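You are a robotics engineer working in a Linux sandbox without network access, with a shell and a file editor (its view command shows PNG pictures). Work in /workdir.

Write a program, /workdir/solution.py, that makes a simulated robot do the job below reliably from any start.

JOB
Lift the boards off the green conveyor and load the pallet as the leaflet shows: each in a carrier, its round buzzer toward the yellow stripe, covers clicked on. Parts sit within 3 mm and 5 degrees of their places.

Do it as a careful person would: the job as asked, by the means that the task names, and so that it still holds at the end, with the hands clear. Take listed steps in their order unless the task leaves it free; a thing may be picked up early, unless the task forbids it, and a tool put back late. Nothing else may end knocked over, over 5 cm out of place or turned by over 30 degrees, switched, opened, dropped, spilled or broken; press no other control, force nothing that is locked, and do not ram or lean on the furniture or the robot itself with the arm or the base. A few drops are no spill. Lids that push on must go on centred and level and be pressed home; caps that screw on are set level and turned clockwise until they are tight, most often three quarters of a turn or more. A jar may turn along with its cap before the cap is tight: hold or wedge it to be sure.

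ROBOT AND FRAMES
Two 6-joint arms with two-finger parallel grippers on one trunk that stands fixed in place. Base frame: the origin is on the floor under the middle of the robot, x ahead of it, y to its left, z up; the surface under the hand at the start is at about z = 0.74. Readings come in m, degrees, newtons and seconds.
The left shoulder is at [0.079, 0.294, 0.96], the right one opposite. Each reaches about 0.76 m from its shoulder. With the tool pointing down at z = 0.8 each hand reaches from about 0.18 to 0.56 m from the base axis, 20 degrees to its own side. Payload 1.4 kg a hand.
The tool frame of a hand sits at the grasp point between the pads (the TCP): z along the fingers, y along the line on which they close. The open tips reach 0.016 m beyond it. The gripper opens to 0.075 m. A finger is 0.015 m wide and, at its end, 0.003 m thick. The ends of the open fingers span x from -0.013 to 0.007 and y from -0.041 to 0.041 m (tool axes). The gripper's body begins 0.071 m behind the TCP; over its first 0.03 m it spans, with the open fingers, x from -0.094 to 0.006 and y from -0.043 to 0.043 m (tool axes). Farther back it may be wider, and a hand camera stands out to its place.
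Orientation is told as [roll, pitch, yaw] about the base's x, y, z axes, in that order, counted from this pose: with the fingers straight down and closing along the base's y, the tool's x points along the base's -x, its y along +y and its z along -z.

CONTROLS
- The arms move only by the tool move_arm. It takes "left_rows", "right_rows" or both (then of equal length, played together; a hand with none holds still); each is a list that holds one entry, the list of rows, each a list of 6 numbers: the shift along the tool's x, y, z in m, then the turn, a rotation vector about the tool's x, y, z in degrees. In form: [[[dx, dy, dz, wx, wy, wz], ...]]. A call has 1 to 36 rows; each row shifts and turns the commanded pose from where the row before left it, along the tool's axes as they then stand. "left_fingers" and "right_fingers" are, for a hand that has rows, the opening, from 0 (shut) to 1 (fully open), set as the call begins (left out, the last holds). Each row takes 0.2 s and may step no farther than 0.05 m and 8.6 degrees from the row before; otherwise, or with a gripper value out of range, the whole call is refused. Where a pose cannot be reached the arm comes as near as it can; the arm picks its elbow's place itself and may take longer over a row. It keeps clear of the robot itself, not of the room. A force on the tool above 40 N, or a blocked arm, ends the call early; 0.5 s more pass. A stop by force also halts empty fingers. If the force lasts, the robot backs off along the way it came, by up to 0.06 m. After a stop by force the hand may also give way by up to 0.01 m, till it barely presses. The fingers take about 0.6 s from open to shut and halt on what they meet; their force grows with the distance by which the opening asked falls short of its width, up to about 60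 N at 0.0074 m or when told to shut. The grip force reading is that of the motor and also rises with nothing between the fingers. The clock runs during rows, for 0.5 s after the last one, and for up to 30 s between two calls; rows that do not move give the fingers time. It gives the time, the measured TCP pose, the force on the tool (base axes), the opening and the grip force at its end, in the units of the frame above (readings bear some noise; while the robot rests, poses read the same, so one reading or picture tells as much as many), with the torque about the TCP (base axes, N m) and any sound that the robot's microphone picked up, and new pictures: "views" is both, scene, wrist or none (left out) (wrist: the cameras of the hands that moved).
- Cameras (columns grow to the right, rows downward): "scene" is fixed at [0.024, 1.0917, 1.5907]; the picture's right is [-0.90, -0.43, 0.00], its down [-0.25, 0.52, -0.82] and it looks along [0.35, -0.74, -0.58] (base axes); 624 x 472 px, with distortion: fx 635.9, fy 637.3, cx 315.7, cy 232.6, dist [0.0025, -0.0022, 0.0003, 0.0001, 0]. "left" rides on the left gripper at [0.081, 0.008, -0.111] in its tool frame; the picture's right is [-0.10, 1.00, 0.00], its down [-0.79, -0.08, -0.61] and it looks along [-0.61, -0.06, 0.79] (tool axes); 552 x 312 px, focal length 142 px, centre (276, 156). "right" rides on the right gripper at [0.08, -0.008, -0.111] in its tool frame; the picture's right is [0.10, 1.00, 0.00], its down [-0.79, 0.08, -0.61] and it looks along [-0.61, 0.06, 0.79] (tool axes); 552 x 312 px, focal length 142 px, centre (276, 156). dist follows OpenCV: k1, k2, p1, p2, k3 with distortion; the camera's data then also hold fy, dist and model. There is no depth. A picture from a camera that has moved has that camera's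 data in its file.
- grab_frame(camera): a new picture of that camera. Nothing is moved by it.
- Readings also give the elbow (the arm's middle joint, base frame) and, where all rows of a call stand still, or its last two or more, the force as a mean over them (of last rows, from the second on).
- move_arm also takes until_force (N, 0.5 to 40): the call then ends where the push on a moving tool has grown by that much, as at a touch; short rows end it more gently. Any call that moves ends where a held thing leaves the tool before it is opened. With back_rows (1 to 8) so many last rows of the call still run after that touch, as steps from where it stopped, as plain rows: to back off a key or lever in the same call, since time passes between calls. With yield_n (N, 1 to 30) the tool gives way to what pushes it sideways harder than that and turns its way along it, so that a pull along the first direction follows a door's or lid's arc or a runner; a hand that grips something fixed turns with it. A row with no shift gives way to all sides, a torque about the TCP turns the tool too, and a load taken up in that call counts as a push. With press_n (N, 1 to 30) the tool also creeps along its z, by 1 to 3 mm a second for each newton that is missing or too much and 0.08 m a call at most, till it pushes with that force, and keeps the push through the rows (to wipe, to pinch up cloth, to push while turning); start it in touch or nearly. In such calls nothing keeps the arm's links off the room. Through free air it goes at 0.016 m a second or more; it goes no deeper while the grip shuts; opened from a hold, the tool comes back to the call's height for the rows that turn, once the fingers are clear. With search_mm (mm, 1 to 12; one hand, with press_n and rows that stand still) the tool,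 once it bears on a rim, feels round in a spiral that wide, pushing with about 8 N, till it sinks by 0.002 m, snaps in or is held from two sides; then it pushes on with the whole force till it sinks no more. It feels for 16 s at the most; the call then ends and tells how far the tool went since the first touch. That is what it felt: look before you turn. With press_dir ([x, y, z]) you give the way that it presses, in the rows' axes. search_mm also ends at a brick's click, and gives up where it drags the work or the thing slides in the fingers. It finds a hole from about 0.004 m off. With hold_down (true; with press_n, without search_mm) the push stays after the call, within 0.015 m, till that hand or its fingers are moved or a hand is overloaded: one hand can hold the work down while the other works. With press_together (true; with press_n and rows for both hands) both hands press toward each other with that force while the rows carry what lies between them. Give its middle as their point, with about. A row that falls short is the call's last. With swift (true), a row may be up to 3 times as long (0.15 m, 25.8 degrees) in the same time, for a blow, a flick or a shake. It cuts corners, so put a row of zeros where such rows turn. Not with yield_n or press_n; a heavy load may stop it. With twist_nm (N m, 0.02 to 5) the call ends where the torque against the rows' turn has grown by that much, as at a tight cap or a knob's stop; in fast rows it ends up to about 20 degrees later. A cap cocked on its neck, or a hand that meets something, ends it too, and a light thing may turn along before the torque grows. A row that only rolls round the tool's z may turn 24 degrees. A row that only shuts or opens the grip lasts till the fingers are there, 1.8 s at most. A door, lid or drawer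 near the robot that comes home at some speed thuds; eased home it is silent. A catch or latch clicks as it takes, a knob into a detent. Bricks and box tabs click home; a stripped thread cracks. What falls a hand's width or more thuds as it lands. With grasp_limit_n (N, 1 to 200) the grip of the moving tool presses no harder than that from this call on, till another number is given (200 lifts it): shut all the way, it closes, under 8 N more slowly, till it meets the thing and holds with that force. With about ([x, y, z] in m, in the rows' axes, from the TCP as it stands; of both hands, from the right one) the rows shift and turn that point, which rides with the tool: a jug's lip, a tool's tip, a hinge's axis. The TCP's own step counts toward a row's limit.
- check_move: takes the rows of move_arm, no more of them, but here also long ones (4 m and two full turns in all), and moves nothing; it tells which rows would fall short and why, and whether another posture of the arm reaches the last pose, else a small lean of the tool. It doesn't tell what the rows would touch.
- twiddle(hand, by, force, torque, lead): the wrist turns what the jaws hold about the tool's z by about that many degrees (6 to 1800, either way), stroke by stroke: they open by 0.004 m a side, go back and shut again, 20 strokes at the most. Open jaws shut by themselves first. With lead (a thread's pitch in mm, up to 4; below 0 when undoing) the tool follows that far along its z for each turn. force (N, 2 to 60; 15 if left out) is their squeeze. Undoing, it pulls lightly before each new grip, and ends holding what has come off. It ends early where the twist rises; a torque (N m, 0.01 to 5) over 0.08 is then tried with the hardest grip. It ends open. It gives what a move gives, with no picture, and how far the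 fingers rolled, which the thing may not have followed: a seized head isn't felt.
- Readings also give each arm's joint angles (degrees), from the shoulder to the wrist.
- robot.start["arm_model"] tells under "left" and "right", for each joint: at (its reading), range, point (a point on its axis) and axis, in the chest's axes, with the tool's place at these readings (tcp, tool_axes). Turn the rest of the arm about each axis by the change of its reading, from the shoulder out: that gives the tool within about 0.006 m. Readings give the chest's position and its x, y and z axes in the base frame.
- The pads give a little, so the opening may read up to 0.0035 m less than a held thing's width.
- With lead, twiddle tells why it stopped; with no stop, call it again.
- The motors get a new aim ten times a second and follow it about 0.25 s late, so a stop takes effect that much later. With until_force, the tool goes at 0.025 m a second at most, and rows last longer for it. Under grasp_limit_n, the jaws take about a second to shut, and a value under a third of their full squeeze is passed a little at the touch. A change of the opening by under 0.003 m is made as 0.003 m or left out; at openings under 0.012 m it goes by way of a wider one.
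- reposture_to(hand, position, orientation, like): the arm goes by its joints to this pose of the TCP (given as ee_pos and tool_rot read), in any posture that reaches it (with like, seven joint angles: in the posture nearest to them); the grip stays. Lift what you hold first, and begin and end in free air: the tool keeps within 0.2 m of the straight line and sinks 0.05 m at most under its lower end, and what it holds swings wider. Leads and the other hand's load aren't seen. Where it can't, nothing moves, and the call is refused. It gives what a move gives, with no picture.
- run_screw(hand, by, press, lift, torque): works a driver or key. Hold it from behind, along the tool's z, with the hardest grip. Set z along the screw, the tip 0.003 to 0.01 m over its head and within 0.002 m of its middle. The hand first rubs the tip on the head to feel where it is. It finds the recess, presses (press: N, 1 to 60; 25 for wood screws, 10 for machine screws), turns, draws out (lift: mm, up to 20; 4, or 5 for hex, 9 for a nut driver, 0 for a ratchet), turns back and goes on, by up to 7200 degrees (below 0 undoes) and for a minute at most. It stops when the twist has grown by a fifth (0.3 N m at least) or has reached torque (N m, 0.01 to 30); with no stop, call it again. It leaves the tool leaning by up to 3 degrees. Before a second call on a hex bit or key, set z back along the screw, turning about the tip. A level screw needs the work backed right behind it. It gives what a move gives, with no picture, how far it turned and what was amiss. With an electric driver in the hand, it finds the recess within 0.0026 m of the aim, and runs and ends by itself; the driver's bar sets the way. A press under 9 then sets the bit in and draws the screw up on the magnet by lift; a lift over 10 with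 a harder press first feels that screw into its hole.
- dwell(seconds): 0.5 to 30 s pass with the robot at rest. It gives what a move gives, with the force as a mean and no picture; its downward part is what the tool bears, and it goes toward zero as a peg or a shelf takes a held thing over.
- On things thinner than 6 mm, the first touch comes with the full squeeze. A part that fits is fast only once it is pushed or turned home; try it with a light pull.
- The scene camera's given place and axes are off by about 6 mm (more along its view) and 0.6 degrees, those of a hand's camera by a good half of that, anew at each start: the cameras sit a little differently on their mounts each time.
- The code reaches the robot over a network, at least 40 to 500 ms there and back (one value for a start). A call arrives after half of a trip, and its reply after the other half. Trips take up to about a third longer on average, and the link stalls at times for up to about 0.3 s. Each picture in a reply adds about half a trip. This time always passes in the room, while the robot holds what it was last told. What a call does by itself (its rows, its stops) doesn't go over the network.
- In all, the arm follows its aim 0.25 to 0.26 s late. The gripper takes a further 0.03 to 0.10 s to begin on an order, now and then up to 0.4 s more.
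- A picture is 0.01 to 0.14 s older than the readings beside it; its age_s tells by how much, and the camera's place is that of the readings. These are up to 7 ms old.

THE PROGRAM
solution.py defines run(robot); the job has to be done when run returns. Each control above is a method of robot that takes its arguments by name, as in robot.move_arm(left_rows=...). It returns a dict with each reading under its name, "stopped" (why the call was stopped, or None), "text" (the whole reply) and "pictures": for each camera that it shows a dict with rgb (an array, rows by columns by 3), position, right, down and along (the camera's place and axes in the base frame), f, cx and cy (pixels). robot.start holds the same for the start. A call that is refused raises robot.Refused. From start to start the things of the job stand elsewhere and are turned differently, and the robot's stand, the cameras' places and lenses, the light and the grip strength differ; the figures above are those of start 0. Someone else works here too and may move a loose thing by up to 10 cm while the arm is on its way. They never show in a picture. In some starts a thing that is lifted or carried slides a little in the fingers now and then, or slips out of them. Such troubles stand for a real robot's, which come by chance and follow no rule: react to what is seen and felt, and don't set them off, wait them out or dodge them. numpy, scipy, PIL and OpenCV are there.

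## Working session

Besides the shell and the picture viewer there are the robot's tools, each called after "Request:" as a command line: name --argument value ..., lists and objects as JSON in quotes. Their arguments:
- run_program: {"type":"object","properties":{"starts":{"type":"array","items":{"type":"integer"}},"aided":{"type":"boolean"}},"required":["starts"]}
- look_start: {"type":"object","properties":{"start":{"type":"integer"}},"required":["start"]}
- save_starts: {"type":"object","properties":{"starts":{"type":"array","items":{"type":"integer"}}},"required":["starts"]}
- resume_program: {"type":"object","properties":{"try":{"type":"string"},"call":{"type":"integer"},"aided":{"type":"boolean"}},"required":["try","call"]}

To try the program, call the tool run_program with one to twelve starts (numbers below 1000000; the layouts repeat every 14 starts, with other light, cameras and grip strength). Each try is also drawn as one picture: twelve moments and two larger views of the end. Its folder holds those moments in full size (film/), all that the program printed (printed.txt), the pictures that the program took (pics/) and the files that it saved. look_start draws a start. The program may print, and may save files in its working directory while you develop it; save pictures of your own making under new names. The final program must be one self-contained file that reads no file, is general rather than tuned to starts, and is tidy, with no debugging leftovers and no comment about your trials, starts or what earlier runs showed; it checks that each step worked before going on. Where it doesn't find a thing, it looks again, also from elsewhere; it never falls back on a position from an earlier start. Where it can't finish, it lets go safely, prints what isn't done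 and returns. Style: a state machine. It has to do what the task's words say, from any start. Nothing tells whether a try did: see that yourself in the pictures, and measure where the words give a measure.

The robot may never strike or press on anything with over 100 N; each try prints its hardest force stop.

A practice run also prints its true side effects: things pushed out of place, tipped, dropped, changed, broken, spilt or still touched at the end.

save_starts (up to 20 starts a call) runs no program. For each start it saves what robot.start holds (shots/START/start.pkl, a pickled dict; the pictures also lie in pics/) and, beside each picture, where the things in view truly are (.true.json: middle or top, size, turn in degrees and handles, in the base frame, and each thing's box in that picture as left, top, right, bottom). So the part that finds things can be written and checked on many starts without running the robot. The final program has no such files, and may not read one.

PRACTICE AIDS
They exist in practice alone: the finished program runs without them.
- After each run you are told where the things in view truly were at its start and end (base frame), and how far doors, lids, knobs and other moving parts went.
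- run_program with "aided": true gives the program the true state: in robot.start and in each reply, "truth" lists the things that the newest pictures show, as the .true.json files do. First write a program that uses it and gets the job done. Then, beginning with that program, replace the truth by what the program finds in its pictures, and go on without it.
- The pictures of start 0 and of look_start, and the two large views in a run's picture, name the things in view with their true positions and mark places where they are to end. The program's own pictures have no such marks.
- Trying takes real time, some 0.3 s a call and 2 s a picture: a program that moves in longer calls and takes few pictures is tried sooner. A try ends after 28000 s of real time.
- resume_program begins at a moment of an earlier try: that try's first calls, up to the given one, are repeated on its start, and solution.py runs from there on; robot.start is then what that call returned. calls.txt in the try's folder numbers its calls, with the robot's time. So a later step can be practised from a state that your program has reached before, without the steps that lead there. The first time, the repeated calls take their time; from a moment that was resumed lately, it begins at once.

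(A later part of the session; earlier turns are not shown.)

```bash
cd /workdir; cat $(ls -d runs/* | tail -1)/dev.txt
```

```text
[4] cal 0.907685995882672
[10] pal [462.55 -16.26 740.35   0.05   0.08   0.  ] [ 0.01  0.17 -0.25 -0.17  1.51 -0.09] ([0.461, -0.018, 0.751], 1.0, 0, [0.74, 0.762])
[12] board [519.9  494.55 797.97   0.07   0.    -9.81] [ 0.01  0.17 -0.24 -0.16  1.5  -0.08] ([0.516, 0.486, 0.805], -9.0, 0, [0.798, 0.811])
[18] before (array([-0.36,  1.85, 10.87, -0.1 , -0.12,  0.19]), 0.53)
[20] z 11 opening 0.0527 (array([-0.34, -0.04, 10.02, -0.15, -0.05, -0.08]), 0.58)
[28] before (array([-1.21,  1.4 ,  9.47,  0.1 , -0.12, -0.03]), 0.59)
[30] z 8 opening 0.0529 (array([-2.48,  0.12,  5.59, -0.13,  0.38, -0.15]), 0.56)
[38] before (array([-1.02,  0.72,  4.93, -0.42,  0.17,  0.24]), 0.56)
[40] z 5 opening 0.0611 (array([-1.43,  0.59,  3.52, -0.  ,  0.23,  0.38]), 0.55)
[46]    reply stopped in row 9 (left hand): the force on the tool changed by as much as was asked; the commanded pose now lies on the row's line, as far along as the tool got | stopped in row 9 (left hand): the force on the tool changed by as much as was asked; the commanded pose now lies on the row's line, as far along as the tool got
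[47] touch 0 0 [-0.7 -0.3  3.3] (array([-0.19,  1.8 ,  6.99, -0.26,  0.12,  0.24]), 0.62) [ 0.09  1.3   6.54 -0.01 -0.03  0.28]
[52]    reply stopped in row 11 (left hand): the force on the tool changed by as much as was asked; the commanded pose now lies on the row's line, as far along as the tool got | stopped in row 11 (left hand): the force on the tool changed by as much as was asked; the commanded pose now lies on the row's line, as far along as the tool got
[53] touch -15 12 [-0.1 -0.3  3.7] (array([-0.83,  1.84,  5.17,  0.08, -0.09,  0.19]), 0.58) [-0.44  1.06  5.07  0.06 -0.1   0.01]
[58]    reply stopped in row 7 (left hand): the force on the tool changed by as much as was asked; the commanded pose now lies on the row's line, as far along as the tool got | stopped in row 7 (left hand): the force on the tool changed by as much as was asked; the commanded pose now lies on the row's line, as far along as the tool got
[59] touch 0 24 [-0.1 -0.1  2.8] (array([-1.42,  0.05, 14.04, -0.3 ,  0.29,  0.25]), 0.6) [-1.14 -0.31 14.56  0.06  0.12  0.33]
[64]    reply stopped in row 14 (left hand): the force on the tool changed by as much as was asked; the commanded pose now lies on the row's line, as far along as the tool got | stopped in row 14 (left hand): the force on the tool changed by as much as was asked; the commanded pose now lies on the row's line, as far along as the tool got
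[65] touch 0 48 [-1.1 -0.5  2.9] (array([-1.29,  2.81,  1.81, -0.36, -0.03,  0.14]), 0.49) [ 0.05  1.37  2.15  0.18 -0.21  0.08]
[68]    reply stopped in row 9 (left hand): the force on the tool changed by as much as was asked; the commanded pose now lies on the row's line, as far along as the tool got | stopped in row 9 (left hand): the force on the tool changed by as much as was asked; the commanded pose now lies on the row's line, as far along as the tool got
[68] ([0.517, 0.489, 0.805], -9.0, 0, [0.798, 0.811])
[70] drag [3.3 1.7 0.7] (array([  0.98, -12.52,   6.79,   0.73,   0.39,   0.83]), 0.62) ([0.517, 0.488, 0.805], -9.0, 0, [0.798, 0.811])
```

```bash
cd /workdir; ls; ls dev dev/src; cat dev/src/a_geo.py dev/src/b_shapes.py
```

```text
dev
pics
runs
shots
solution.py
start0
dev:
__pycache__
arm.py
board.pkl
calib.py
carrier.pkl
cover.pkl
crop.py
dbg.py
kin.py
mont.py
mounts.pkl
palobs2.pkl
rec.py
shapes0.py
src
t1.py
t10.py
t11.py
t12.py
t13.py
t14.py
t15.py
t16.py
t17.py
t18.py
t19.py
t2.py
t20.py
t21.py
t22.py
t23.py
t3.py
t4.py
t5.py
t6.py
t7.py
t8.py
t9.py
vis.py

dev/src:
a_geo.py
b_shapes.py
c_vision.py
d_arm.py
e_world.py
"""Load the board pallet: three carriers, then green, blue and green boards, then three covers.

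Every part is found in the hand cameras' pictures by fitting a small solid model to it. A held
part and its place are measured in the same picture, so the arms' own errors drop out.

A part's frame has its origin under its middle, z up, and x along its length, pointing away from
the pallet's yellow stripe. Models are written in mm, all else in m.
"""
import cv2
import numpy as np
from scipy import sparse
from scipy.sparse.linalg import splu
from scipy.spatial import ConvexHull
from scipy.spatial.transform import Rotation

MM = 0.001
DEG = np.pi / 180
TABLE_Z = 0.74
BELT_Z = 0.798


# ---------------------------------------------------------------- poses

DOWN = np.diag([-1.0, 1.0, -1.0])


def pose(position=(0, 0, 0), axes=np.eye(3)):
    T = np.eye(4)
    T[:3, :3], T[:3, 3] = axes, position
    return T


def euler(roll, pitch, yaw):
    return Rotation.from_euler("xyz", [roll, pitch, yaw], degrees=True).as_matrix()


def shift(x, y, z, yaw=0):
    """A pose from mm and degrees."""
    return pose(np.array([x, y, z]) * MM, euler(0, 0, yaw))


def inverse(T):
    return pose(-T[:3, :3].T @ T[:3, 3], T[:3, :3].T)


def apply(T, points):
    return np.asarray(points) @ T[:3, :3].T + T[:3, 3]


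def moved(T, step):
    """T after a shift and a rotation vector in its own axes."""
    return T @ pose(step[:3], Rotation.from_rotvec(step[3:]).as_matrix())


def step_to(A, B):
    """The step that `moved` needs to get from A to B."""
    D = inverse(A) @ B
    return np.r_[D[:3, 3], Rotation.from_matrix(D[:3, :3]).as_rotvec()]


def offset(A, B):
    """Where B lies as seen from A, in mm and degrees."""
    return step_to(A, B) / units(1, 1, 1, 1, 1, 1)


def units(*mm_and_degrees):
    return np.array(mm_and_degrees) * [MM, MM, MM, DEG, DEG, DEG]


def yaw_of(T):
    return np.arctan2(T[1, 0], T[0, 0]) / DEG


def levelled(T, z):
    return pose((T[0, 3], T[1, 3], z), euler(0, 0, yaw_of(T)))


def distance(A, B):
    return np.linalg.norm(A[:2, 3] - B[:2, 3])


def tool_at(x, y, z, tilt, yaw=0):
    """A tool pose whose fingers point down and, by `tilt` degrees, away from the robot."""
    return pose((x, y, z), euler(0, -tilt, yaw) @ DOWN)


# ---------------------------------------------------------------- models

# Colours of top faces, of flanks that face the part's middle, and of flanks that face outward.
PAINT = {
    "table": [(102, 116, 118)] * 3,
    "belt": [(41, 52, 38)] * 3,
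    "finger": [(42, 40, 38)] * 3,
    "plate": [(62, 60, 57), (40, 40, 38), (40, 40, 38)],
    "yellow": [(200, 160, 40)] * 3,
    "guide": [(172, 161, 138), (105, 95, 78), (105, 95, 78)],
    "metal": [(144, 137, 121), (100, 95, 82), (83, 87, 82)],
    "orange": [(190, 100, 40), (125, 64, 26), (125, 64, 26)],
    "clear": [(72, 88, 106)] * 3,
    "green": [(56, 88, 56)] * 3,
    "blue": [(58, 84, 118)] * 3,
    "plug": [(120, 105, 85), (88, 78, 62), (88, 78, 62)],
    "black": [(40, 38, 34), (20, 20, 20), (20, 20, 20)],
    "white": [(165, 160, 145)] * 3,
}


class Shape:
    """Convex solids, and those of their edges that a picture shows."""

    def __init__(self):
        self.solids = []
        self.edges = np.zeros((0, 2, 3))

    def line(self, points):
        points = np.array(points, float) * MM
        self.edges = np.r_[self.edges, np.stack([points[:-1], points[1:]], 1)]

    def solid(self, corners, paint):
        corners = np.array(corners, float) * MM
        planes = ConvexHull(corners).equations
        planes = planes[np.unique(planes.round(5), axis=0, return_index=True)[1]]
        outward = planes[:, :2] @ corners.mean(0)[:2] > 0.02
        kinds = np.where(np.abs(planes[:, 2]) > 0.5, 0, 1 + outward)
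        self.solids.append((planes, corners, np.array(PAINT[paint], np.float32)[kinds], paint == "clear"))

    def prism(self, low, high, paint, edges="all"):
        self.solid(low + high, paint)
        if edges:
            self.line(high + high[:1])
        if edges == "all":
            self.line(low + low[:1])
            for pair in zip(low, high):
                self.line(pair)

    def box(self, x, y, z, paint, edges="all"):
        corners = (x[0], y[0]), (x[1], y[0]), (x[1], y[1]), (x[0], y[1])
        self.prism(*[[(*c, h) for c in corners] for h in z], paint, edges)

    def rod(self, x, y, z, radius, paint, sides=10):
        angles = np.arange(sides) * 2 * np.pi / sides
        self.prism(*[[(x + radius * np.cos(a), y + radius * np.sin(a), h) for a in angles] for h in z], paint, "top")


CORNERS = ((-1, -1), (-1, 1), (1, -1), (1, 1))
SLOT_X, SLOT_PITCH, PLATE_TOP = 4.45, 104.55, 12


def pallet_shape():
    shape = Shape()
    shape.box((-67.8, 67.8), (-160, 160), (3.1, PLATE_TOP), "plate")
    shape.box((-66.2, -56.6), (-156.3, 156.3), (11, 12.2), "yellow", "top")
    profile = [(0, 12), (0, 18.2), (2.1, 21.5), (5.4, 21.5), (5.4, 12)]
    for y0 in (-SLOT_PITCH, 0, SLOT_PITCH):
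        for a, b in CORNERS:
            shape.prism(*[[(SLOT_X + a * x, y0 + b * (34.8 + u), z) for u, z in profile] for x in (34.1, 56.4)], "guide")
            shape.prism(*[[(SLOT_X + a * (51.1 + u), y0 + b * y, z) for u, z in profile] for y in (17.9, 35.3)], "guide")
    return shape


def carrier_shape():
    shape = Shape()
    shape.box((-50, 50), (-32.2, 32.2), (0, 2), "metal")
    for b in (-1, 1):
        shape.box((-50, 50), (b * 32.2, b * 34), (0, 26), "metal")
        shape.box((b * 48.2, b * 50), (-6.4, 6.4), (2, 24.1), "metal")
    for a, b in CORNERS:
        shape.rod(a * 42, b * 27.6, (2, 21.6), 4.4, "metal")
    return shape


def board_shape(colour):
    shape = Shape()
    shape.box((-47, 47), (-31, 31), (0, 1.6), colour)
    for a, b in CORNERS:
        shape.rod(a * 44.1, b * 28, (1, 1.7), 3, "white", 8)
        shape.rod(a * 44.1, b * 28, (1, 1.8), 1.4, "black", 5)
    shape.rod(-37, -12.4, (1.6, 11.15), 6.6, "black")
    for x, y in (((-33.6, 38.4), (-28.3, -21.4)), ((-36.2, 38.2), (20.5, 27.4)),
                 ((-43.25, -37.1), (-0.9, 6.9)), ((37.7, 44.1), (-5.9, 15.25))):
        shape.box(x, y, (1.6, 10.8), "plug")
    shape.box((-9, 3), (-6.9, 5.1), (1.6, 3.5), "black", None)
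    shape.box((-7.85, 1.85), (-5.7, 4), (3.5, 3.6), "white", "top")
    for x, y, a, b in ((10.8, -9.1, 2.3, 2.3), (13.4, 5, 2.3, 2.3), (22.3, -6, 4.8, 2)):
        shape.box((x - a, x + a), (y - b, y + b), (1.6, 3), "black", "top")
    return shape


def cover_shape():
    shape = Shape()
    shape.box((-53, 53), (-36.7, 36.7), (0, 21.5), "clear")
    shape.box((-26.3, 26.3), (-6.4, 6.4), (21.5, 35), "orange")
    return shape


def hand_shape(opening):
    """The gripper in the tool's frame, with the outlines of its fingers as edges."""
    shape = Shape()
    shape.box((-94, 8), (-70, 70), (-125, -64), "finger", None)
    pad = [(-42, 0.4, -40), (-18.2, 0.4, 1.4), (-5.1, 0.4, 15.8), (6.1, 0.4, 15.8)]
    back = [(6.1, 2.85, 15.8), (6.65, 7.5, -12), (6.7, 23.2, -49.9)]
    root = [(6.7, 0.4, -66), (6.7, 27, -66), (-57, 0.4, -66), (6.65, 0.4, -12)]
    for side in (-1, 1):
        def placed(points):
            return [(x, side * (opening / MM / 2 + y), z) for x, y, z in points]
        shape.line(placed(pad + back))
        shape.solid(placed(pad + back[:2] + root[3:]), "finger")
        shape.solid(placed(pad[:1] + back[1:] + root), "finger")
    return shape
```

```bash
cd /workdir; cat dev/src/c_vision.py
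```

```text
# ---------------------------------------------------------------- pictures

LUMA_CHROMA = np.array([[0.508, 0.998, 0.194], [-0.169, -0.331, 0.5], [0.5, -0.419, -0.081]], np.float32)
BLUR = 0.75
WIDE, NARROW = (8, 6, 4, 3, 2, 2, 1.5, 1.5), (3, 2, 1.5, 1.5)


class View:
    """A picture, the camera's pose, and the gripper as it stands in that picture."""

    def __init__(self, picture, gains, camera, hand):
        self.rgb = (np.asarray(picture["rgb"])[..., :3] * gains).astype(np.float32)
        self.focal = picture["f"]
        self.centre = np.array([picture["cx"], picture["cy"]]) - 0.5
        self.size = np.array(self.rgb.shape[1::-1])
        self.camera = camera
        self.hand = hand

    def project(self, points):
        return points[..., :2] / np.maximum(points[..., 2:], MM) * self.focal + self.centre

    def inside(self, pixels):
        return ((pixels > 4) & (pixels < self.size - 5)).all(-1)

    def colours(self, pixels, blur=0):
        image = cv2.GaussianBlur(self.rgb, (0, 0), blur) if blur > 0.3 else self.rgb
        return cv2.remap(image, pixels.astype(np.float32), None, cv2.INTER_CUBIC, borderMode=cv2.BORDER_REPLICATE)


def cast(view, items, pixels, ground="table"):
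    """Render (shape, pose in the camera) items at the pixels.

    Gives 1 / depth, a number for the faces that each ray meets (0: none), and the colour.
    """
    rays = ((pixels.reshape(-1, 2) - view.centre) / view.focal).T.astype(np.float32)
    count = rays.shape[1]
    near, face = np.zeros(count, np.float32), np.zeros(count, np.int64)
    palette, veils, first = [np.array(PAINT[ground][:1], np.float32)], [], 1
    for shape, T in items:
        for planes, corners, colours, clear in shape.solids:
            corners = apply(T, corners)
            if corners[:, 2].min() > 2 * MM:
                flat = corners[:, :2] / corners[:, 2:]
                low, high = flat.min(0), flat.max(0)
                k = np.flatnonzero((rays[0] >= low[0]) & (rays[0] <= high[0]) & (rays[1] >= low[1]) & (rays[1] <= high[1]))
            else:
                k = np.arange(count)
            normals = planes[:, :3] @ T[:3, :3].T
            gaps = planes[:, 3] - normals @ T[:3, 3]
            front = np.flatnonzero(gaps > 0)
            if not len(k) or not len(front):
                continue
            slopes = (-normals / gaps[:, None]).astype(np.float32)
            nearness = slopes[:, :2] @ rays[:, k] + slopes[:, 2:]
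            entry = nearness[front].min(0)
            hit = entry > np.maximum(nearness[gaps <= 0].max(0), near[k])
            met = first + front[nearness[front][:, hit].argmin(0)]
            if clear:
                veils.append((k[hit], entry[hit], met))
            else:
                near[k[hit]], face[k[hit]] = entry[hit], met
            palette.append(colours)
            first += len(colours)
    colour = np.concatenate(palette)[face]
    for k, entry, met in veils:
        before = entry > near[k]
        face[k[before]] += met[before] * first
        colour[k[before]] += 0.5 * (np.array(PAINT["clear"][0]) - colour[k[before]])
    grid = pixels.shape[:-1]
    return near.reshape(grid), face.reshape(grid), colour.reshape(*grid, 3)


def edge_points(view, items, target, most):
    """Visible points on the edges of the target item, their normals in the picture, and their stretch of edge."""
    shape, T = target
    ends = apply(T, shape.edges)
    spans = view.project(ends[:, 1]) - view.project(ends[:, 0])
    lengths = np.linalg.norm(spans, axis=1)
    counts = np.where((ends[..., 2] > 0.01).all(1), np.minimum(lengths / 1.5 + 0.3, 300), 0).astype(int)
    edge = np.repeat(np.arange(len(counts)), counts)
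    index = np.arange(len(edge)) - np.repeat(np.cumsum(counts) - counts, counts)
    points = shape.edges[edge, 0] + (shape.edges[edge, 1] - shape.edges[edge, 0]) * ((index + 0.5) / counts[edge])[:, None]
    seen = apply(T, points)
    k = np.flatnonzero(view.inside(view.project(seen)))
    if len(k):
        k = k[cast(view, items, view.project(seen[k]))[0] * (seen[k, 2] - 0.4 * MM) < 1]
    if len(k) > most:
        k = k[np.linspace(0, len(k) - 1, most).astype(int)]
    along = spans[edge[k]] / lengths[edge[k], None]
    return points[k], np.c_[-along[:, 1], along[:, 0]], edge[k] * 40 + index[k] // 10


def learn_colours(face, stretch, nominal, kernel, observed, trust):
    """The colours of the faces that best explain the observed profiles; the ground may vary along an edge."""
    keys = np.where(face > 0, face, -1 - stretch[:, None])
    _, first, label = np.unique(keys, return_index=True, return_inverse=True)
    label = label.ravel()
    mixing = sparse.kron(sparse.identity(len(face)), kernel * (kernel > 0.004), format="csr") \
        @ sparse.csr_matrix((np.ones(len(label)), (np.arange(len(label)), label)))
    observed = observed.reshape(-1, 3)
    prior = nominal.reshape(-1, 3)[first]
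    prior = prior * observed.mean(0) / (mixing @ prior).mean(0)
    system = splu((mixing.T @ mixing + trust * sparse.identity(len(first))).tocsc())
    return system.solve(mixing.T @ observed + trust * prior)[label].reshape(nominal.shape)


def edge_offsets(view, items, pixels, normals, stretch, reach, ground):
    """Slide the rendered colour profile across each edge point by up to `reach` pixels.

    Gives the best offset, its weight, and the weight that a perfect match would have.
    """
    pitch = 0.25 if reach <= 2 else 0.5
    soften = max(0, reach / 5 - 0.3)
    sigma = np.hypot(BLUR, soften)
    half, pad, slide = (int(round(x / pitch)) for x in (2 * sigma + 0.5, 2 * sigma, reach))

    def across(n):
        return pixels[:, None] + ((np.arange(-n, n) + 0.5) * pitch)[:, None] * normals[:, None]

    _, face, colour = cast(view, items, across(half + pad), ground)
    seen = view.colours(across(half + slide), soften)
    kernel = np.exp(-0.5 * ((np.arange(2 * half)[:, None] + pad - np.arange(2 * (half + pad))) * pitch / sigma) ** 2)
    kernel /= kernel.sum(1, keepdims=True)
    if reach <= 3:
        every = int(0.5 / pitch)
        colour = learn_colours(face, stretch, colour, kernel[::every], seen[:, slide:slide + 2 * half:every],
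                               0.3 if reach <= 2 else 3)
    space = LUMA_CHROMA * np.array([[1], [1], [1]] if reach <= 2 else [[1], [2], [2]], np.float32)
    colour, seen = colour @ space.T, seen @ space.T
    window = np.sqrt(np.hanning(2 * half + 2)[1:-1]).astype(np.float32)
    window /= window.sum()
    profile = kernel @ colour
    profile -= (window @ profile)[:, None]
    windows = np.lib.stride_tricks.sliding_window_view(seen, 2 * half, axis=1)
    cross = np.einsum("nsci,nic->ns", windows, (profile * window[:, None]).astype(np.float32))
    spread = np.maximum((windows ** 2 @ window - (windows @ window) ** 2).sum(2), 0)
    energy = (profile ** 2).sum(2) @ window + 1e-6
    gain = np.clip(cross / energy[:, None], *((0.75, 1.3) if reach <= 3 else (0.5, 1.6)))
    match = 2 * gain * cross / (spread + gain ** 2 * energy[:, None] + 12)
    offsets = np.arange(1 - slide, slide) * pitch
    before, peak, after = match[:, :-2], match[:, 1:-1], match[:, 2:]
    score = np.where((peak >= before) & (peak > after), peak - 0.25 * (offsets / reach) ** 2, -1)
    best = np.arange(len(pixels)), score.argmax(1)
    before, peak, after = before[best], peak[best], after[best]
    found = offsets[best[1]] + 0.5 * pitch * (before - after) / np.minimum(before - 2 * peak + after, -1e-6)
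    jump = ((colour[:, half + pad] - colour[:, half + pad - 1]) ** 2).sum(1)
    possible = jump / (jump + 625) * energy / (energy + 40)
    weight = possible * np.where(score[best] > 0, np.clip((peak - 0.4) / 0.5, 0, 1) ** 2, 0)
    return np.where(weight > 0, found, 0), weight, possible


def fit(view, group, T, sigmas, others=(), reaches=WIDE, ground="table", prior=None):
    """Refine the pose in the camera of a rigid group of (shape, pose in the group) items.

    Gives the pose, and the share of the expected edges that the picture shows there.
    """
    prior = T if prior is None else prior
    stiffness = 1 / np.square(sigmas)
    for reach in reaches:
        targets = [(shape, T @ place) for shape, place in group]
        items = targets + list(others)
        found = [edge_points(view, items, target, 700 if reach <= 2 else 400) for target in targets]
        points = np.concatenate([apply(place, p) for (_, place), (p, _, _) in zip(group, found)])
        normals = np.concatenate([n for _, n, _ in found])
        stretch = np.concatenate([s * len(group) + i for i, (_, _, s) in enumerate(found)])
        if len(points) < 20:
            return T, 0.0
        pixels = view.project(apply(T, points))
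        offsets, weight, possible = edge_offsets(view, items, pixels, normals, stretch, reach, ground)
        aim = (pixels * normals).sum(1) + offsets
        for scale in (0.7, 0.5, 0.3, 0.3):
            seen = apply(T, points)
            miss = aim - (view.project(seen) * normals).sum(1)
            slope = normals * view.focal / seen[:, 2:]
            slope = np.c_[slope, -(slope * seen[:, :2]).sum(1) / seen[:, 2]] @ T[:3, :3]
            J = np.c_[slope, np.cross(points, slope)]
            w = weight / (1 + (miss / (scale * reach)) ** 2) ** 2
            T = moved(T, np.linalg.solve(J.T @ (J * w[:, None]) + np.diag(stiffness),
                                         J.T @ (w * miss) + step_to(T, prior) * stiffness))
    return T, float((weight * (np.abs(miss) < 0.5)).sum() / (possible.sum() + 5))


def tones(rgb):
    """Colour features that shade and glare change little."""
    r, g, b = np.moveaxis(np.log(np.maximum(rgb, 0) + 8), -1, 0)
    return np.stack([np.arcsinh(4 * (r - b + 0.14)), np.arcsinh(4 * (2 * g - r - b)) * 0.7, 0.33 * (r + g + b)], -1).astype(np.float32)


def search(view, shape, centre, span, yaws, ground, most):
    """Likely level poses of a shape within `span` of the pose `centre`, best first.

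    The picture is turned into a map and compared with the shape as rendered at each yaw.
    """
    cell, eye = 2.5 * MM, inverse(view.camera)
    corners = np.concatenate([solid[1] for solid in shape.solids])
    size = np.abs(corners).max(0)
    half = int(np.hypot(size[0], size[1]) / cell) + 5

    def grid(n):
        x, y = np.mgrid[-n:n + 1, -n:n + 1] * cell
        return np.stack([x, y, np.full_like(x, 0.6 * size[2])], -1)

    def slide(image, template):
        return cv2.matchTemplate(image, template, cv2.TM_CCORR)

    pixels = view.project(apply(eye, grid(half + int(span / cell)) + centre[:3, 3]))
    valid = (view.inside(pixels) & (cast(view, [view.hand], pixels)[1] == 0)).astype(np.float32)
    chart = tones(view.colours(pixels)) * valid[..., None]
    patch = view.project(apply(eye, grid(half) + centre[:3, 3]))
    scores = []
    for yaw in yaws:
        turn = euler(0, 0, yaw)
        mask = (np.abs(grid(half) @ turn)[..., :2] < size[:2] + 9 * MM).all(-1).astype(np.float32)
        model = cv2.GaussianBlur(cast(view, [(shape, eye @ pose(centre[:3, 3], turn))], patch, ground)[2], (0, 0), 1)
        model = tones(model) * mask[..., None]
        count = slide(valid, mask) + 1e-3
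        chart_sum = np.stack([slide(chart[..., i], mask) for i in range(3)])
        model_sum = np.stack([slide(valid, model[..., i]) for i in range(3)])
        shared = (chart_sum * model_sum).sum(0) / count
        total = slide((chart ** 2).sum(2), mask) + slide(valid, (model ** 2).sum(2)) - 2 * shared
        missing = (1.05 - count / mask.sum()) * model[mask > 0].var(0).sum() * mask.sum()
        scores.append(2 * (slide(chart, model) - shared) / (total + missing))
    scores = np.array(scores)
    found = []
    while len(found) < most and scores.max() > 0.2:
        k, i, j = np.unravel_index(scores.argmax(), scores.shape)
        place = centre[:3, 3] + np.array([i - scores.shape[1] // 2, j - scores.shape[2] // 2, 0]) * cell
        found.append((pose(place, euler(0, 0, yaws[k])), float(scores.max())))
        scores[:, max(i - 22, 0):i + 23, max(j - 22, 0):j + 23] = 0
    return found


def likeness(view, target, others=(), ground="table"):
    """How well the colours on and closely around a fitted item agree with its model (1: fully)."""
    outline = view.project(apply(target[1], np.concatenate([solid[1] for solid in target[0].solids])))
    low, high = np.maximum(outline.min(0) - 6, 0), np.minimum(outline.max(0) + 6, view.size - 1)
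    if (high - low < 12).any():
        return 0.0
    pixels = np.stack(np.meshgrid(np.arange(low[0], high[0]), np.arange(low[1], high[1])), -1)
    own = cast(view, [target], pixels)[1] > 0
    mask = (cv2.dilate(own.astype(np.uint8), np.ones((7, 7))) > 0) & (cast(view, [view.hand], pixels)[1] == 0)
    if (own & mask).sum() < 50:
        return 0.0
    model = tones(cv2.GaussianBlur(cast(view, [target, *others], pixels, ground)[2], (0, 0), 1.4))[mask]
    seen = tones(view.colours(pixels, 1.2))[mask]
    bias = ((seen - model).mean(0) ** 2) @ [1, 1, 0.3]
    model, seen = model - model.mean(0), seen - seen.mean(0)
    return float(2 * (model * seen).sum(1).mean() / (model.var(0).sum() + seen.var(0).sum() + bias))
```

```bash
cd /workdir; cat dev/src/d_arm.py dev/src/e_world.py dev/dbg.py dev/rec.py solution.py
```

```text
# ---------------------------------------------------------------- arms

JOINTS = [0, 1, 3, 4, 5, 6]
FULL_OPENING = 0.075


class Arm:
    """One arm with its camera. Poses given to and by it are true ones, as far as it has learnt its errors."""

    def __init__(self, robot, side):
        self.robot, self.side = robot, side
        self.sign = 1 if side == "left" else -1
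        model, chest = robot.start["arm_model"][side], np.array(robot.start["chest position"])
        self.zero = np.array(model["at"])[JOINTS]
        self.limits = np.array(model["range"])[JOINTS].T + [[2, 2, 20, 2, 2, 2], [-2] * 6]
        self.pivots = np.array(model["point"])[JOINTS] + chest
        self.axes = np.array(model["axis"])[JOINTS]
        self.axes /= np.linalg.norm(self.axes, axis=1)[:, None]
        self.zero_pose = pose(model["tcp"] + chest, Rotation.from_matrix(np.transpose(model["tool_axes"])).as_matrix())
        # What the motors' readings lack of the true joint angles, and how unsure that is.
        self.errors = np.zeros(6)
        self.doubt = np.diag(np.square([0.7, 1, 1, 2.5, 2.5, 3]))
        # Friction holds each joint until its aim lies `slack` to either side of `bias`.
        self.slack = np.array([0.27, 1.45, 0.75, 0.65, 0.65, 0.6])
        self.bias = np.array([0, 0, -0.45, 0.05, 0, 0])
        self.read(robot.start)
        self.aim = self.reading
        self.mount = inverse(self.reading) @ self.told_camera(robot.start["pictures"][side])
        self.told_mount = self.mount
        self.gains = np.ones(3)
        self.calibrated = False

    # Kinematics

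    def forward(self, angles):
        """The tool's pose, and its shift and turn per degree of each joint."""
        turns = Rotation.from_rotvec(self.axes * ((angles - self.zero) * DEG)[:, None]).as_matrix()
        T, axes, pivots = np.eye(4), np.zeros((6, 3)), np.zeros((6, 3))
        for i, (turn, pivot) in enumerate(zip(turns, self.pivots)):
            axes[i], pivots[i] = T[:3, :3] @ self.axes[i], apply(T, pivot)
            T = T @ pose(pivot - turn @ pivot, turn)
        T = T @ self.zero_pose
        return T, np.c_[np.cross(axes, T[:3, 3] - pivots), axes].T * DEG

    def solve(self, goal, angles):
        """The joint angles that come nearest to a pose, and how far they miss it."""
        weights = np.array([1, 1, 1, 0.3, 0.3, 0.3])
        for _ in range(40):
            T, J = self.forward(angles)
            miss = np.r_[goal[:3, 3] - T[:3, 3], Rotation.from_matrix(goal[:3, :3] @ T[:3, :3].T).as_rotvec()] * weights
            if np.linalg.norm(miss) < 1e-5:
                break
            J = J * weights[:, None]
            step = np.linalg.solve(J.T @ J + 1e-9 * np.eye(6), J.T @ miss)
            angles = np.clip(angles + step * min(1, 15 / np.abs(step).max()), *self.limits)
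        return angles, np.linalg.norm(miss)

    def reaches(self, goal, elbow=42):
        angles, miss = self.solve(goal, self.zero)
        return miss < 0.1 * MM and angles[2] - self.errors[2] > elbow

    @property
    def tool(self):
        return self.forward(self.angles + self.errors)[0]

    # Moving

    def read(self, reply):
        side = self.side
        self.reading = pose(reply[side + "_ee_pos"], euler(*reply[side + "_tool_rot"]) @ DOWN)
        self.angles = self.solve(self.reading, np.array(reply[side + "_joint angles"])[JOINTS])[0]
        self.opening = reply[side + "_gripper_width"]
        self.force = np.array(reply[side + "_force"])
        self.stopped = reply["stopped"]
        self.text = reply["text"]

    def send(self, aims, opening=None, **options):
        """Command the tool through these poses, as they are read."""
        rows, start = [], self.aim
        for aim in aims:
            for goal in line(start, aim, 0.048, 8.4):
                rows.append((step_to(start, goal) / [1, 1, 1, DEG, DEG, DEG]).tolist())
                start = goal
        if opening is not None:
            options[self.side + "_fingers"] = float(np.clip(opening / FULL_OPENING, 0, 1))
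        for first in range(0, len(rows), 36):
            self.read(self.robot.move_arm(**{self.side + "_rows": [rows[first:first + 36]]}, **options))
            if self.stopped:
                break
        self.aim = self.reading if self.stopped else start

    def lead(self):
        """How far each joint's aim is ahead of its reading."""
        return self.solve(self.aim, self.angles)[0] - self.angles

    def go(self, *goals, pace=0.035, rest=1, **options):
        """Move along straight lines, with each joint's aim kept ahead by its friction."""
        path, start = [self.angles + self.errors], self.tool
        for goal in goals:
            steps = line(start, goal, pace, pace * 200)
            if goal is goals[-1] and len(steps) > 1:
                steps[-1:] = [moved(steps[-2], step_to(steps[-2], goal) * share) for share in (0.55, 0.88, 1)]
            for step in steps:
                path.append(self.solve(step, path[-1])[0])
            start = goal
        way, aims = np.clip((self.lead() - self.bias) / self.slack, -1, 1), []
        for before, after in zip(path, path[1:]):
            way = np.clip(way + (after - before) / 0.12, -1, 1)
            aims.append(self.forward(after - self.errors + self.bias + self.slack * way)[0])
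        self.send(aims + aims[-1:] * rest, **options)
        if not self.stopped and not options:
            drawn = np.abs(way) * (np.abs(path[-1] - path[0]) > 0.3) > 0.99
            short = np.clip(path[-1] - self.errors - self.angles, -0.6, 0.6) * drawn
            self.bias = self.bias + 0.35 * short
            self.slack = np.maximum(self.slack + 0.2 * short * way, 0.1)

    def fingers(self, opening, rows=4, **options):
        self.send([self.aim] * rows, opening, **options)

    # Seeing

    @staticmethod
    def told_camera(picture):
        axes = np.transpose([picture["right"], picture["down"], picture["along"]])
        return pose(picture["position"], Rotation.from_matrix(axes).as_matrix())

    def look(self):
        picture = self.robot.grab_frame(camera=self.side)["pictures"][self.side]
        self.angles = self.solve(self.told_camera(picture) @ inverse(self.told_mount), self.angles)[0]
        return View(picture, self.gains, self.tool @ self.mount, (hand_shape(self.opening), inverse(self.mount)))

    def placed(self, angles, seen):
        """The base pose of what was seen at these joint angles, and its change with the joints' errors."""
        tool, J = self.forward(angles + self.errors)
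        T = tool @ self.mount @ seen
        J[:3] += np.cross(J[3:].T, T[:3, 3] - tool[:3, 3]).T
        return T, J

    def learn(self, seen, height, earlier, noise):
        """Refine the joints' errors from a level thing at a known height that may have been seen before."""
        def update(miss, J, sigmas):
            spread = J @ self.doubt @ J.T + np.diag(np.square(sigmas))
            if miss @ np.linalg.solve(spread, miss) < 16:
                gain = self.doubt @ J.T @ np.linalg.inv(spread)
                self.errors = self.errors - gain @ miss
                self.doubt = self.doubt - gain @ J @ self.doubt

        self.doubt = self.doubt + 0.08 ** 2 * np.eye(6)
        T, J = self.placed(self.angles, seen)
        update(np.array([T[2, 3] - height, -T[1, 2], T[0, 2]]), J[2:5], noise[2:5])
        if earlier:
            (T, J), (T0, J0) = self.placed(self.angles, seen), self.placed(*earlier)
            update(np.r_[T[:2, 3] - T0[:2, 3], yaw_of(inverse(T0) @ T) * DEG], (J - J0)[[0, 1, 5]], noise[[0, 1, 5]])

    def unsure(self, seen):
        """Sigmas for the pose of a thing that is known to lie level at a known height."""
        J = self.placed(self.angles, seen)[1]
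        return np.hypot(np.sqrt(np.diag(J @ self.doubt @ J.T)), units(15, 15, 1.5, 0.5, 0.5, 8))


def line(start, goal, longest, widest):
    """Evenly spaced poses from start (left out) to goal."""
    step = step_to(start, goal)
    count = int(max(1, np.ceil(np.linalg.norm(step[:3]) / longest), np.ceil(np.linalg.norm(step[3:]) / DEG / widest)))
    return [moved(start, step * (i + 1) / count) for i in range(count)]


# ---------------------------------------------------------------- the parts

class Part:
    def __init__(self, kind, colour=None):
        self.kind, self.colour = kind, colour
        self.name = f"{colour} {kind}" if colour else kind
        self.shape = SHAPES[colour or kind]
        self.pose = None
        self.sightings = {}

    @property
    def ground(self):
        return "belt" if self.pose[2, 3] > BELT_Z - 5 * MM else "table"


SHAPES = {"pallet": pallet_shape(), "carrier": carrier_shape(), "cover": cover_shape(),
          "green": board_shape("green"), "blue": board_shape("blue")}
TIP = np.array([0.5, 0, 15.8]) * MM


def grip(x, z, tilt):
    """The tool's pose in a part's frame with the middle of the fingertips' ends at (x, 0, z) mm."""
    axes = euler(0, -tilt, 0) @ DOWN
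    return pose(np.array([x, 0, z]) * MM - axes @ TIP, axes)


def calibrate(arm):
    arm.go(tool_at(0.27, arm.sign * 0.32, 0.83, -15), opening=FULL_OPENING, rest=2)
    view = arm.look()
    arm.gains = np.array(PAINT["table"][0]) / np.median(view.rgb[70:125, 170:380], (0, 1))
    view.rgb *= arm.gains
    hand, T = view.hand
    T, share = fit(view, [(hand, np.eye(4))], T, units(3.5, 3.5, 3.5, 0.3, 0.3, 0.3), reaches=(10, 8) + WIDE)
    arm.mount = inverse(T)
    return share


def sight(arm, view, part, others=(), span=0.12, yaws=None):
    eye = inverse(view.camera)
    group = [(part.shape, np.eye(4))]
    others = [view.hand] + [(p.shape, eye @ p.pose) for p in others]
    best = None
    yaws = yaw_of(part.pose) + np.arange(-40, 41, 8) if yaws is None else yaws
    starts = [T for T, _ in search(view, part.shape, part.pose, span, yaws, part.ground, 3)]
    for start in sorted(starts, key=lambda T: distance(T, part.pose)):
        seen, share = fit(view, group, eye @ start, arm.unsure(eye @ start), others, ground=part.ground)
        like = likeness(view, (part.shape, seen), others, part.ground)
        if share > 0.4 and like > 0.4:
            best = seen
            break
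    if best is None:
        return None
    noise = units(1.5, 1.5, 1.5, 0.35, 0.35, 0.4) if part.kind == "pallet" else units(2, 2, 2, 0.8, 0.8, 0.8)
    arm.learn(best, part.pose[2, 3], part.sightings.get(arm.side), noise)
    part.sightings[arm.side] = arm.angles, best
    view.camera = arm.tool @ arm.mount
    part.pose = levelled(view.camera @ best, part.pose[2, 3])
    return view.camera @ best


import numpy as np, cv2, pickle, glob
np.set_printoptions(precision=2,suppress=True,linewidth=200)
def build(parts=None):
    import types
    src=''.join(open(f).read() for f in sorted(glob.glob('/workdir/dev/src/*.py')) if parts is None or f.split('/')[-1][0] in parts)
    open('/tmp/main_built.py','w').write(src)
    m=types.ModuleType('main'); exec(compile(src,'/tmp/main_built.py','exec'),m.__dict__); return m
def things(r):
    th=r.get('truth') or []; return th['things'] if isinstance(th,dict) else th
def draw(m,v,items,others=(),scale=3,box='auto',gamma=.8,pad=8):
    im=cv2.resize((255*(v.rgb.clip(0,255)/255)**gamma).astype(np.uint8),None,fx=scale,fy=scale,interpolation=cv2.INTER_CUBIC); Q=[]
    for i,it in enumerate(items):
        p=m.edge_points(v,list(items)+list(others),it,9999)[0]
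        q=(v.project(m.apply(it[1],p))+.5)*scale-.5; Q.append(q)
        for x,y in q.round().astype(int): im[y:y+1+(scale>3),x:x+1+(scale>3)]=[(255,0,0),(255,0,255),(0,255,0),(0,255,255)][i%4]
    q=np.vstack(Q) if Q else []
    if box=='auto':
        if len(q): lo=np.maximum(q.min(0)-pad*scale,0).astype(int); hi=(q.max(0)+pad*scale).astype(int); im=im[lo[1]:hi[1],lo[0]:hi[0]]
    elif box: im=im[box[1]*scale:box[3]*scale,box[0]*scale:box[2]*scale]
    return im
def sheet(ims,out='/tmp/a.png',cols=2,size=None):
    if size: ims=[cv2.resize(i,None,fx=min(size/i.shape[1],size*.8/i.shape[0]),fy=min(size/i.shape[1],size*.8/i.shape[0]),interpolation=cv2.INTER_AREA) for i in ims]
    H=max(i.shape[0] for i in ims);W=max(i.shape[1] for i in ims)
    m=np.zeros((H*((len(ims)+cols-1)//cols),W*cols,3),np.uint8)
    for k,i in enumerate(ims): m[k//cols*H:k//cols*H+i.shape[0],k%cols*W:k%cols*W+i.shape[1]]=i
    cv2.imwrite(out,m[...,::-1])
import pickle, sys, numpy as np
from dbg import *
class Rec:
    def __init__(s,robot): s.r=robot; s.start=robot.start; s.Refused=robot.Refused; s.log=[('start',{},dict(robot.start))]; s.f=open('dev.txt','w')
    def __getattr__(s,n):
        def f(**k):
            r=getattr(s.r,n)(**k); s.log.append((n,k,dict(r)))
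            extra=[l for l in r['text'].split('\n') if not l.startswith(('left','right','chest','time_s','stops so'))]
            if n!='grab_frame' and (extra or r['stopped']): s.p('   reply',r['stopped'],'|',' ; '.join(extra)[:300])
            return r
        return f
    def p(s,*a): print(f'[{len(s.log)-1}]',*a,file=s.f,flush=True)
    def truth(s,name,near):
        for n,k,r in s.log[::-1]:
            c=[t for t in things(r) if name in t['name']]
            if c:
                t=min(c,key=lambda t:np.hypot(*(np.array(t['centre'][:2])-near[:2,3]))); return t['centre'],t['yaw']+90,t['tilt'],t['foot_top_z']
    def save(s): pickle.dump(s.log,open('log.pkl','wb'))
def hook(m,rec):
    import os; os.makedirs('fits',exist_ok=True); fit=m.fit; cnt=[0]
    def f(view,group,T,sig,others=(),*a,**k):
        T2,q=fit(view,group,T,sig,others,*a,**k); cnt[0]+=1
        cv2.imwrite(f'fits/{len(rec.log)-1:03d}_{cnt[0]:03d}_q{q*100:.0f}.png',draw(m,view,[(s,T2@p) for s,p in group],others,4,pad=20)[...,::-1])
        return T2,q
    m.fit=f
import sys; sys.path.insert(0,'/workdir/dev')
from rec import *
m=build(); globals().update({k:v for k,v in vars(m).items() if k[0]!='_' and k not in('run','fit')})
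def run(robot):
    robot=Rec(robot); hook(m,robot); P=robot.p
    try: work(robot,P)
    finally: robot.save()
def work(robot,P):
    L,R=Arm(robot,'left'),Arm(robot,'right')
    for a in(L,R): a.go(tool_at(.3,a.sign*.33,.95,0))
    pal=Part('pallet'); pal.pose=shift(430,0,740)
    P('cal',calibrate(L)); a=L
    for T in(tool_at(.407,.02,.944,15),tool_at(.42,.12,.88,0,-20),tool_at(.46,-.03,.87,25,10)):
        a.go(T,rest=2); s=sight(a,a.look(),pal)
    P('pal',offset(np.eye(4),s),a.errors,robot.truth('pallet',s))
    a.go(tool_at(.42,.2,.94,10),tool_at(.494,.38,.943,20),rest=2); v=a.look()
    b=Part('board','blue'); b.pose=shift(520,470,798); s=sight(a,v,b); P('board',offset(np.eye(4),s),a.errors,robot.truth('blue',s))
    def rel(G):
        v=a.look(); t,q=m.fit(v,[(b.shape,np.eye(4))],inverse(v.camera)@s,units(4,4,4,1,1,2),[v.hand],WIDE[2:],'belt')
        T=inverse(v.camera@t)@a.tool@inverse(G); return offset(np.eye(4),T),round(q,2)
    for z in (11,8,5):
      G=grip(0,z,18)
      a.go(shift(0,0,45)@b.pose@G,rest=2,opening=.072); s=sight(a,a.look(),b,span=.03)
      a.go(shift(0,0,14)@s@G,pace=.012); s=sight(a,a.look(),b,span=.03)
      a.go(s@G,pace=.008); P('before',rel(grip(0,0,18))); a.fingers(0,6,grasp_limit_n=20); P('z',z,'opening',a.opening,rel(grip(0,0,18)))
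      a.fingers(.072)
      a.go(shift(0,0,45)@a.tool,pace=.015)
    for x,y in((0,0),(-15,12),(0,24),(0,48)):
      G=shift(0,y,0)@grip(x,0,18)
      a.go(shift(0,0,45)@s@G,rest=2,opening=0); s=sight(a,a.look(),b,span=.03)
      a.go(shift(0,0,22)@s@G,pace=.012)
      a.go(shift(0,0,-8)@s@G,pace=.003,until_force=4); P('touch',x,y,a.force,rel(G),offset(np.eye(4),inverse(s)@a.tool@inverse(G)))
      a.go(shift(0,0,35)@a.tool,pace=.015)
    G=grip(0,0,18)
    a.go(shift(0,0,22)@s@G,pace=.012); a.go(shift(0,0,-8)@s@G,pace=.003,until_force=4); P(robot.truth('blue',s))
    a.go(shift(0,-20,-3)@a.tool,pace=.003); P('drag',a.force,rel(G),robot.truth('blue',s))
    a.go(shift(0,0,60)@a.tool,pace=.01)
```

```bash
cd /workdir; ls runs start0 start0/pics; ls runs/011_start5; cat runs/011_start5/dev.txt | head -40; cat runs/011_start5/calls.txt | head -20
```

```text
runs:
002_start0
005_start12
005_start3
005_start5
006_start3
006_start5
007_start0
007_start1
007_start2
007_start3
007_start4
007_start5
007_start6
008_start10
008_start11
008_start12
008_start13
008_start7
008_start8
008_start9
009_start0
010_start0
010_start4
011_start5

start0:
pics

start0/pics:
000_left.json
000_left.png
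000_right.json
000_right.png
000_scene.json
000_scene.png
calls.txt
dev.txt
film
film.png
fits
log.pkl
pics
printed.txt
solution.py
[4] cal 0.907685995882672
[10] pal [462.55 -16.26 740.35   0.05   0.08   0.  ] [ 0.01  0.17 -0.25 -0.17  1.51 -0.09] ([0.461, -0.018, 0.751], 1.0, 0, [0.74, 0.762])
[12] board [519.9  494.55 797.97   0.07   0.    -9.81] [ 0.01  0.17 -0.24 -0.16  1.5  -0.08] ([0.516, 0.486, 0.805], -9.0, 0, [0.798, 0.811])
[18] before (array([-0.36,  1.85, 10.87, -0.1 , -0.12,  0.19]), 0.53)
[20] z 11 opening 0.0527 (array([-0.34, -0.04, 10.02, -0.15, -0.05, -0.08]), 0.58)
[28] before (array([-1.21,  1.4 ,  9.47,  0.1 , -0.12, -0.03]), 0.59)
[30] z 8 opening 0.0529 (array([-2.48,  0.12,  5.59, -0.13,  0.38, -0.15]), 0.56)
[38] before (array([-1.02,  0.72,  4.93, -0.42,  0.17,  0.24]), 0.56)
[40] z 5 opening 0.0611 (array([-1.43,  0.59,  3.52, -0.  ,  0.23,  0.38]), 0.55)
[46]    reply stopped in row 9 (left hand): the force on the tool changed by as much as was asked; the commanded pose now lies on the row's line, as far along as the tool got | stopped in row 9 (left hand): the force on the tool changed by as much as was asked; the commanded pose now lies on the row's line, as far along as the tool got
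[47] touch 0 0 [-0.7 -0.3  3.3] (array([-0.19,  1.8 ,  6.99, -0.26,  0.12,  0.24]), 0.62) [ 0.09  1.3   6.54 -0.01 -0.03  0.28]
[52]    reply stopped in row 11 (left hand): the force on the tool changed by as much as was asked; the commanded pose now lies on the row's line, as far along as the tool got | stopped in row 11 (left hand): the force on the tool changed by as much as was asked; the commanded pose now lies on the row's line, as far along as the tool got
[53] touch -15 12 [-0.1 -0.3  3.7] (array([-0.83,  1.84,  5.17,  0.08, -0.09,  0.19]), 0.58) [-0.44  1.06  5.07  0.06 -0.1   0.01]
[58]    reply stopped in row 7 (left hand): the force on the tool changed by as much as was asked; the commanded pose now lies on the row's line, as far along as the tool got | stopped in row 7 (left hand): the force on the tool changed by as much as was asked; the commanded pose now lies on the row's line, as far along as the tool got
[59] touch 0 24 [-0.1 -0.1  2.8] (array([-1.42,  0.05, 14.04, -0.3 ,  0.29,  0.25]), 0.6) [-1.14 -0.31 14.56  0.06  0.12  0.33]
[64]    reply stopped in row 14 (left hand): the force on the tool changed by as much as was asked; the commanded pose now lies on the row's line, as far along as the tool got | stopped in row 14 (left hand): the force on the tool changed by as much as was asked; the commanded pose now lies on the row's line, as far along as the tool got
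[65] touch 0 48 [-1.1 -0.5  2.9] (array([-1.29,  2.81,  1.81, -0.36, -0.03,  0.14]), 0.49) [ 0.05  1.37  2.15  0.18 -0.21  0.08]
[68]    reply stopped in row 9 (left hand): the force on the tool changed by as much as was asked; the commanded pose now lies on the row's line, as far along as the tool got | stopped in row 9 (left hand): the force on the tool changed by as much as was asked; the commanded pose now lies on the row's line, as far along as the tool got
[68] ([0.517, 0.489, 0.805], -9.0, 0, [0.798, 0.811])
[70] drag [3.3 1.7 0.7] (array([  0.98, -12.52,   6.79,   0.73,   0.39,   0.83]), 0.62) ([0.517, 0.488, 0.805], -9.0, 0, [0.798, 0.811])
1 2.2 s move_arm
2 4.3 s move_arm
3 6.6 s move_arm
4 6.8 s grab_frame
5 10.7 s move_arm
6 10.9 s grab_frame
7 13.7 s move_arm
8 14.0 s grab_frame
9 17.3 s move_arm
10 17.5 s grab_frame
11 22.1 s move_arm
12 22.2 s grab_frame
13 24.8 s move_arm
14 25.0 s grab_frame
15 27.1 s move_arm
16 27.3 s grab_frame
17 29.2 s move_arm
18 29.4 s grab_frame
19 32.8 s move_arm
20 33.0 s grab_frame
```

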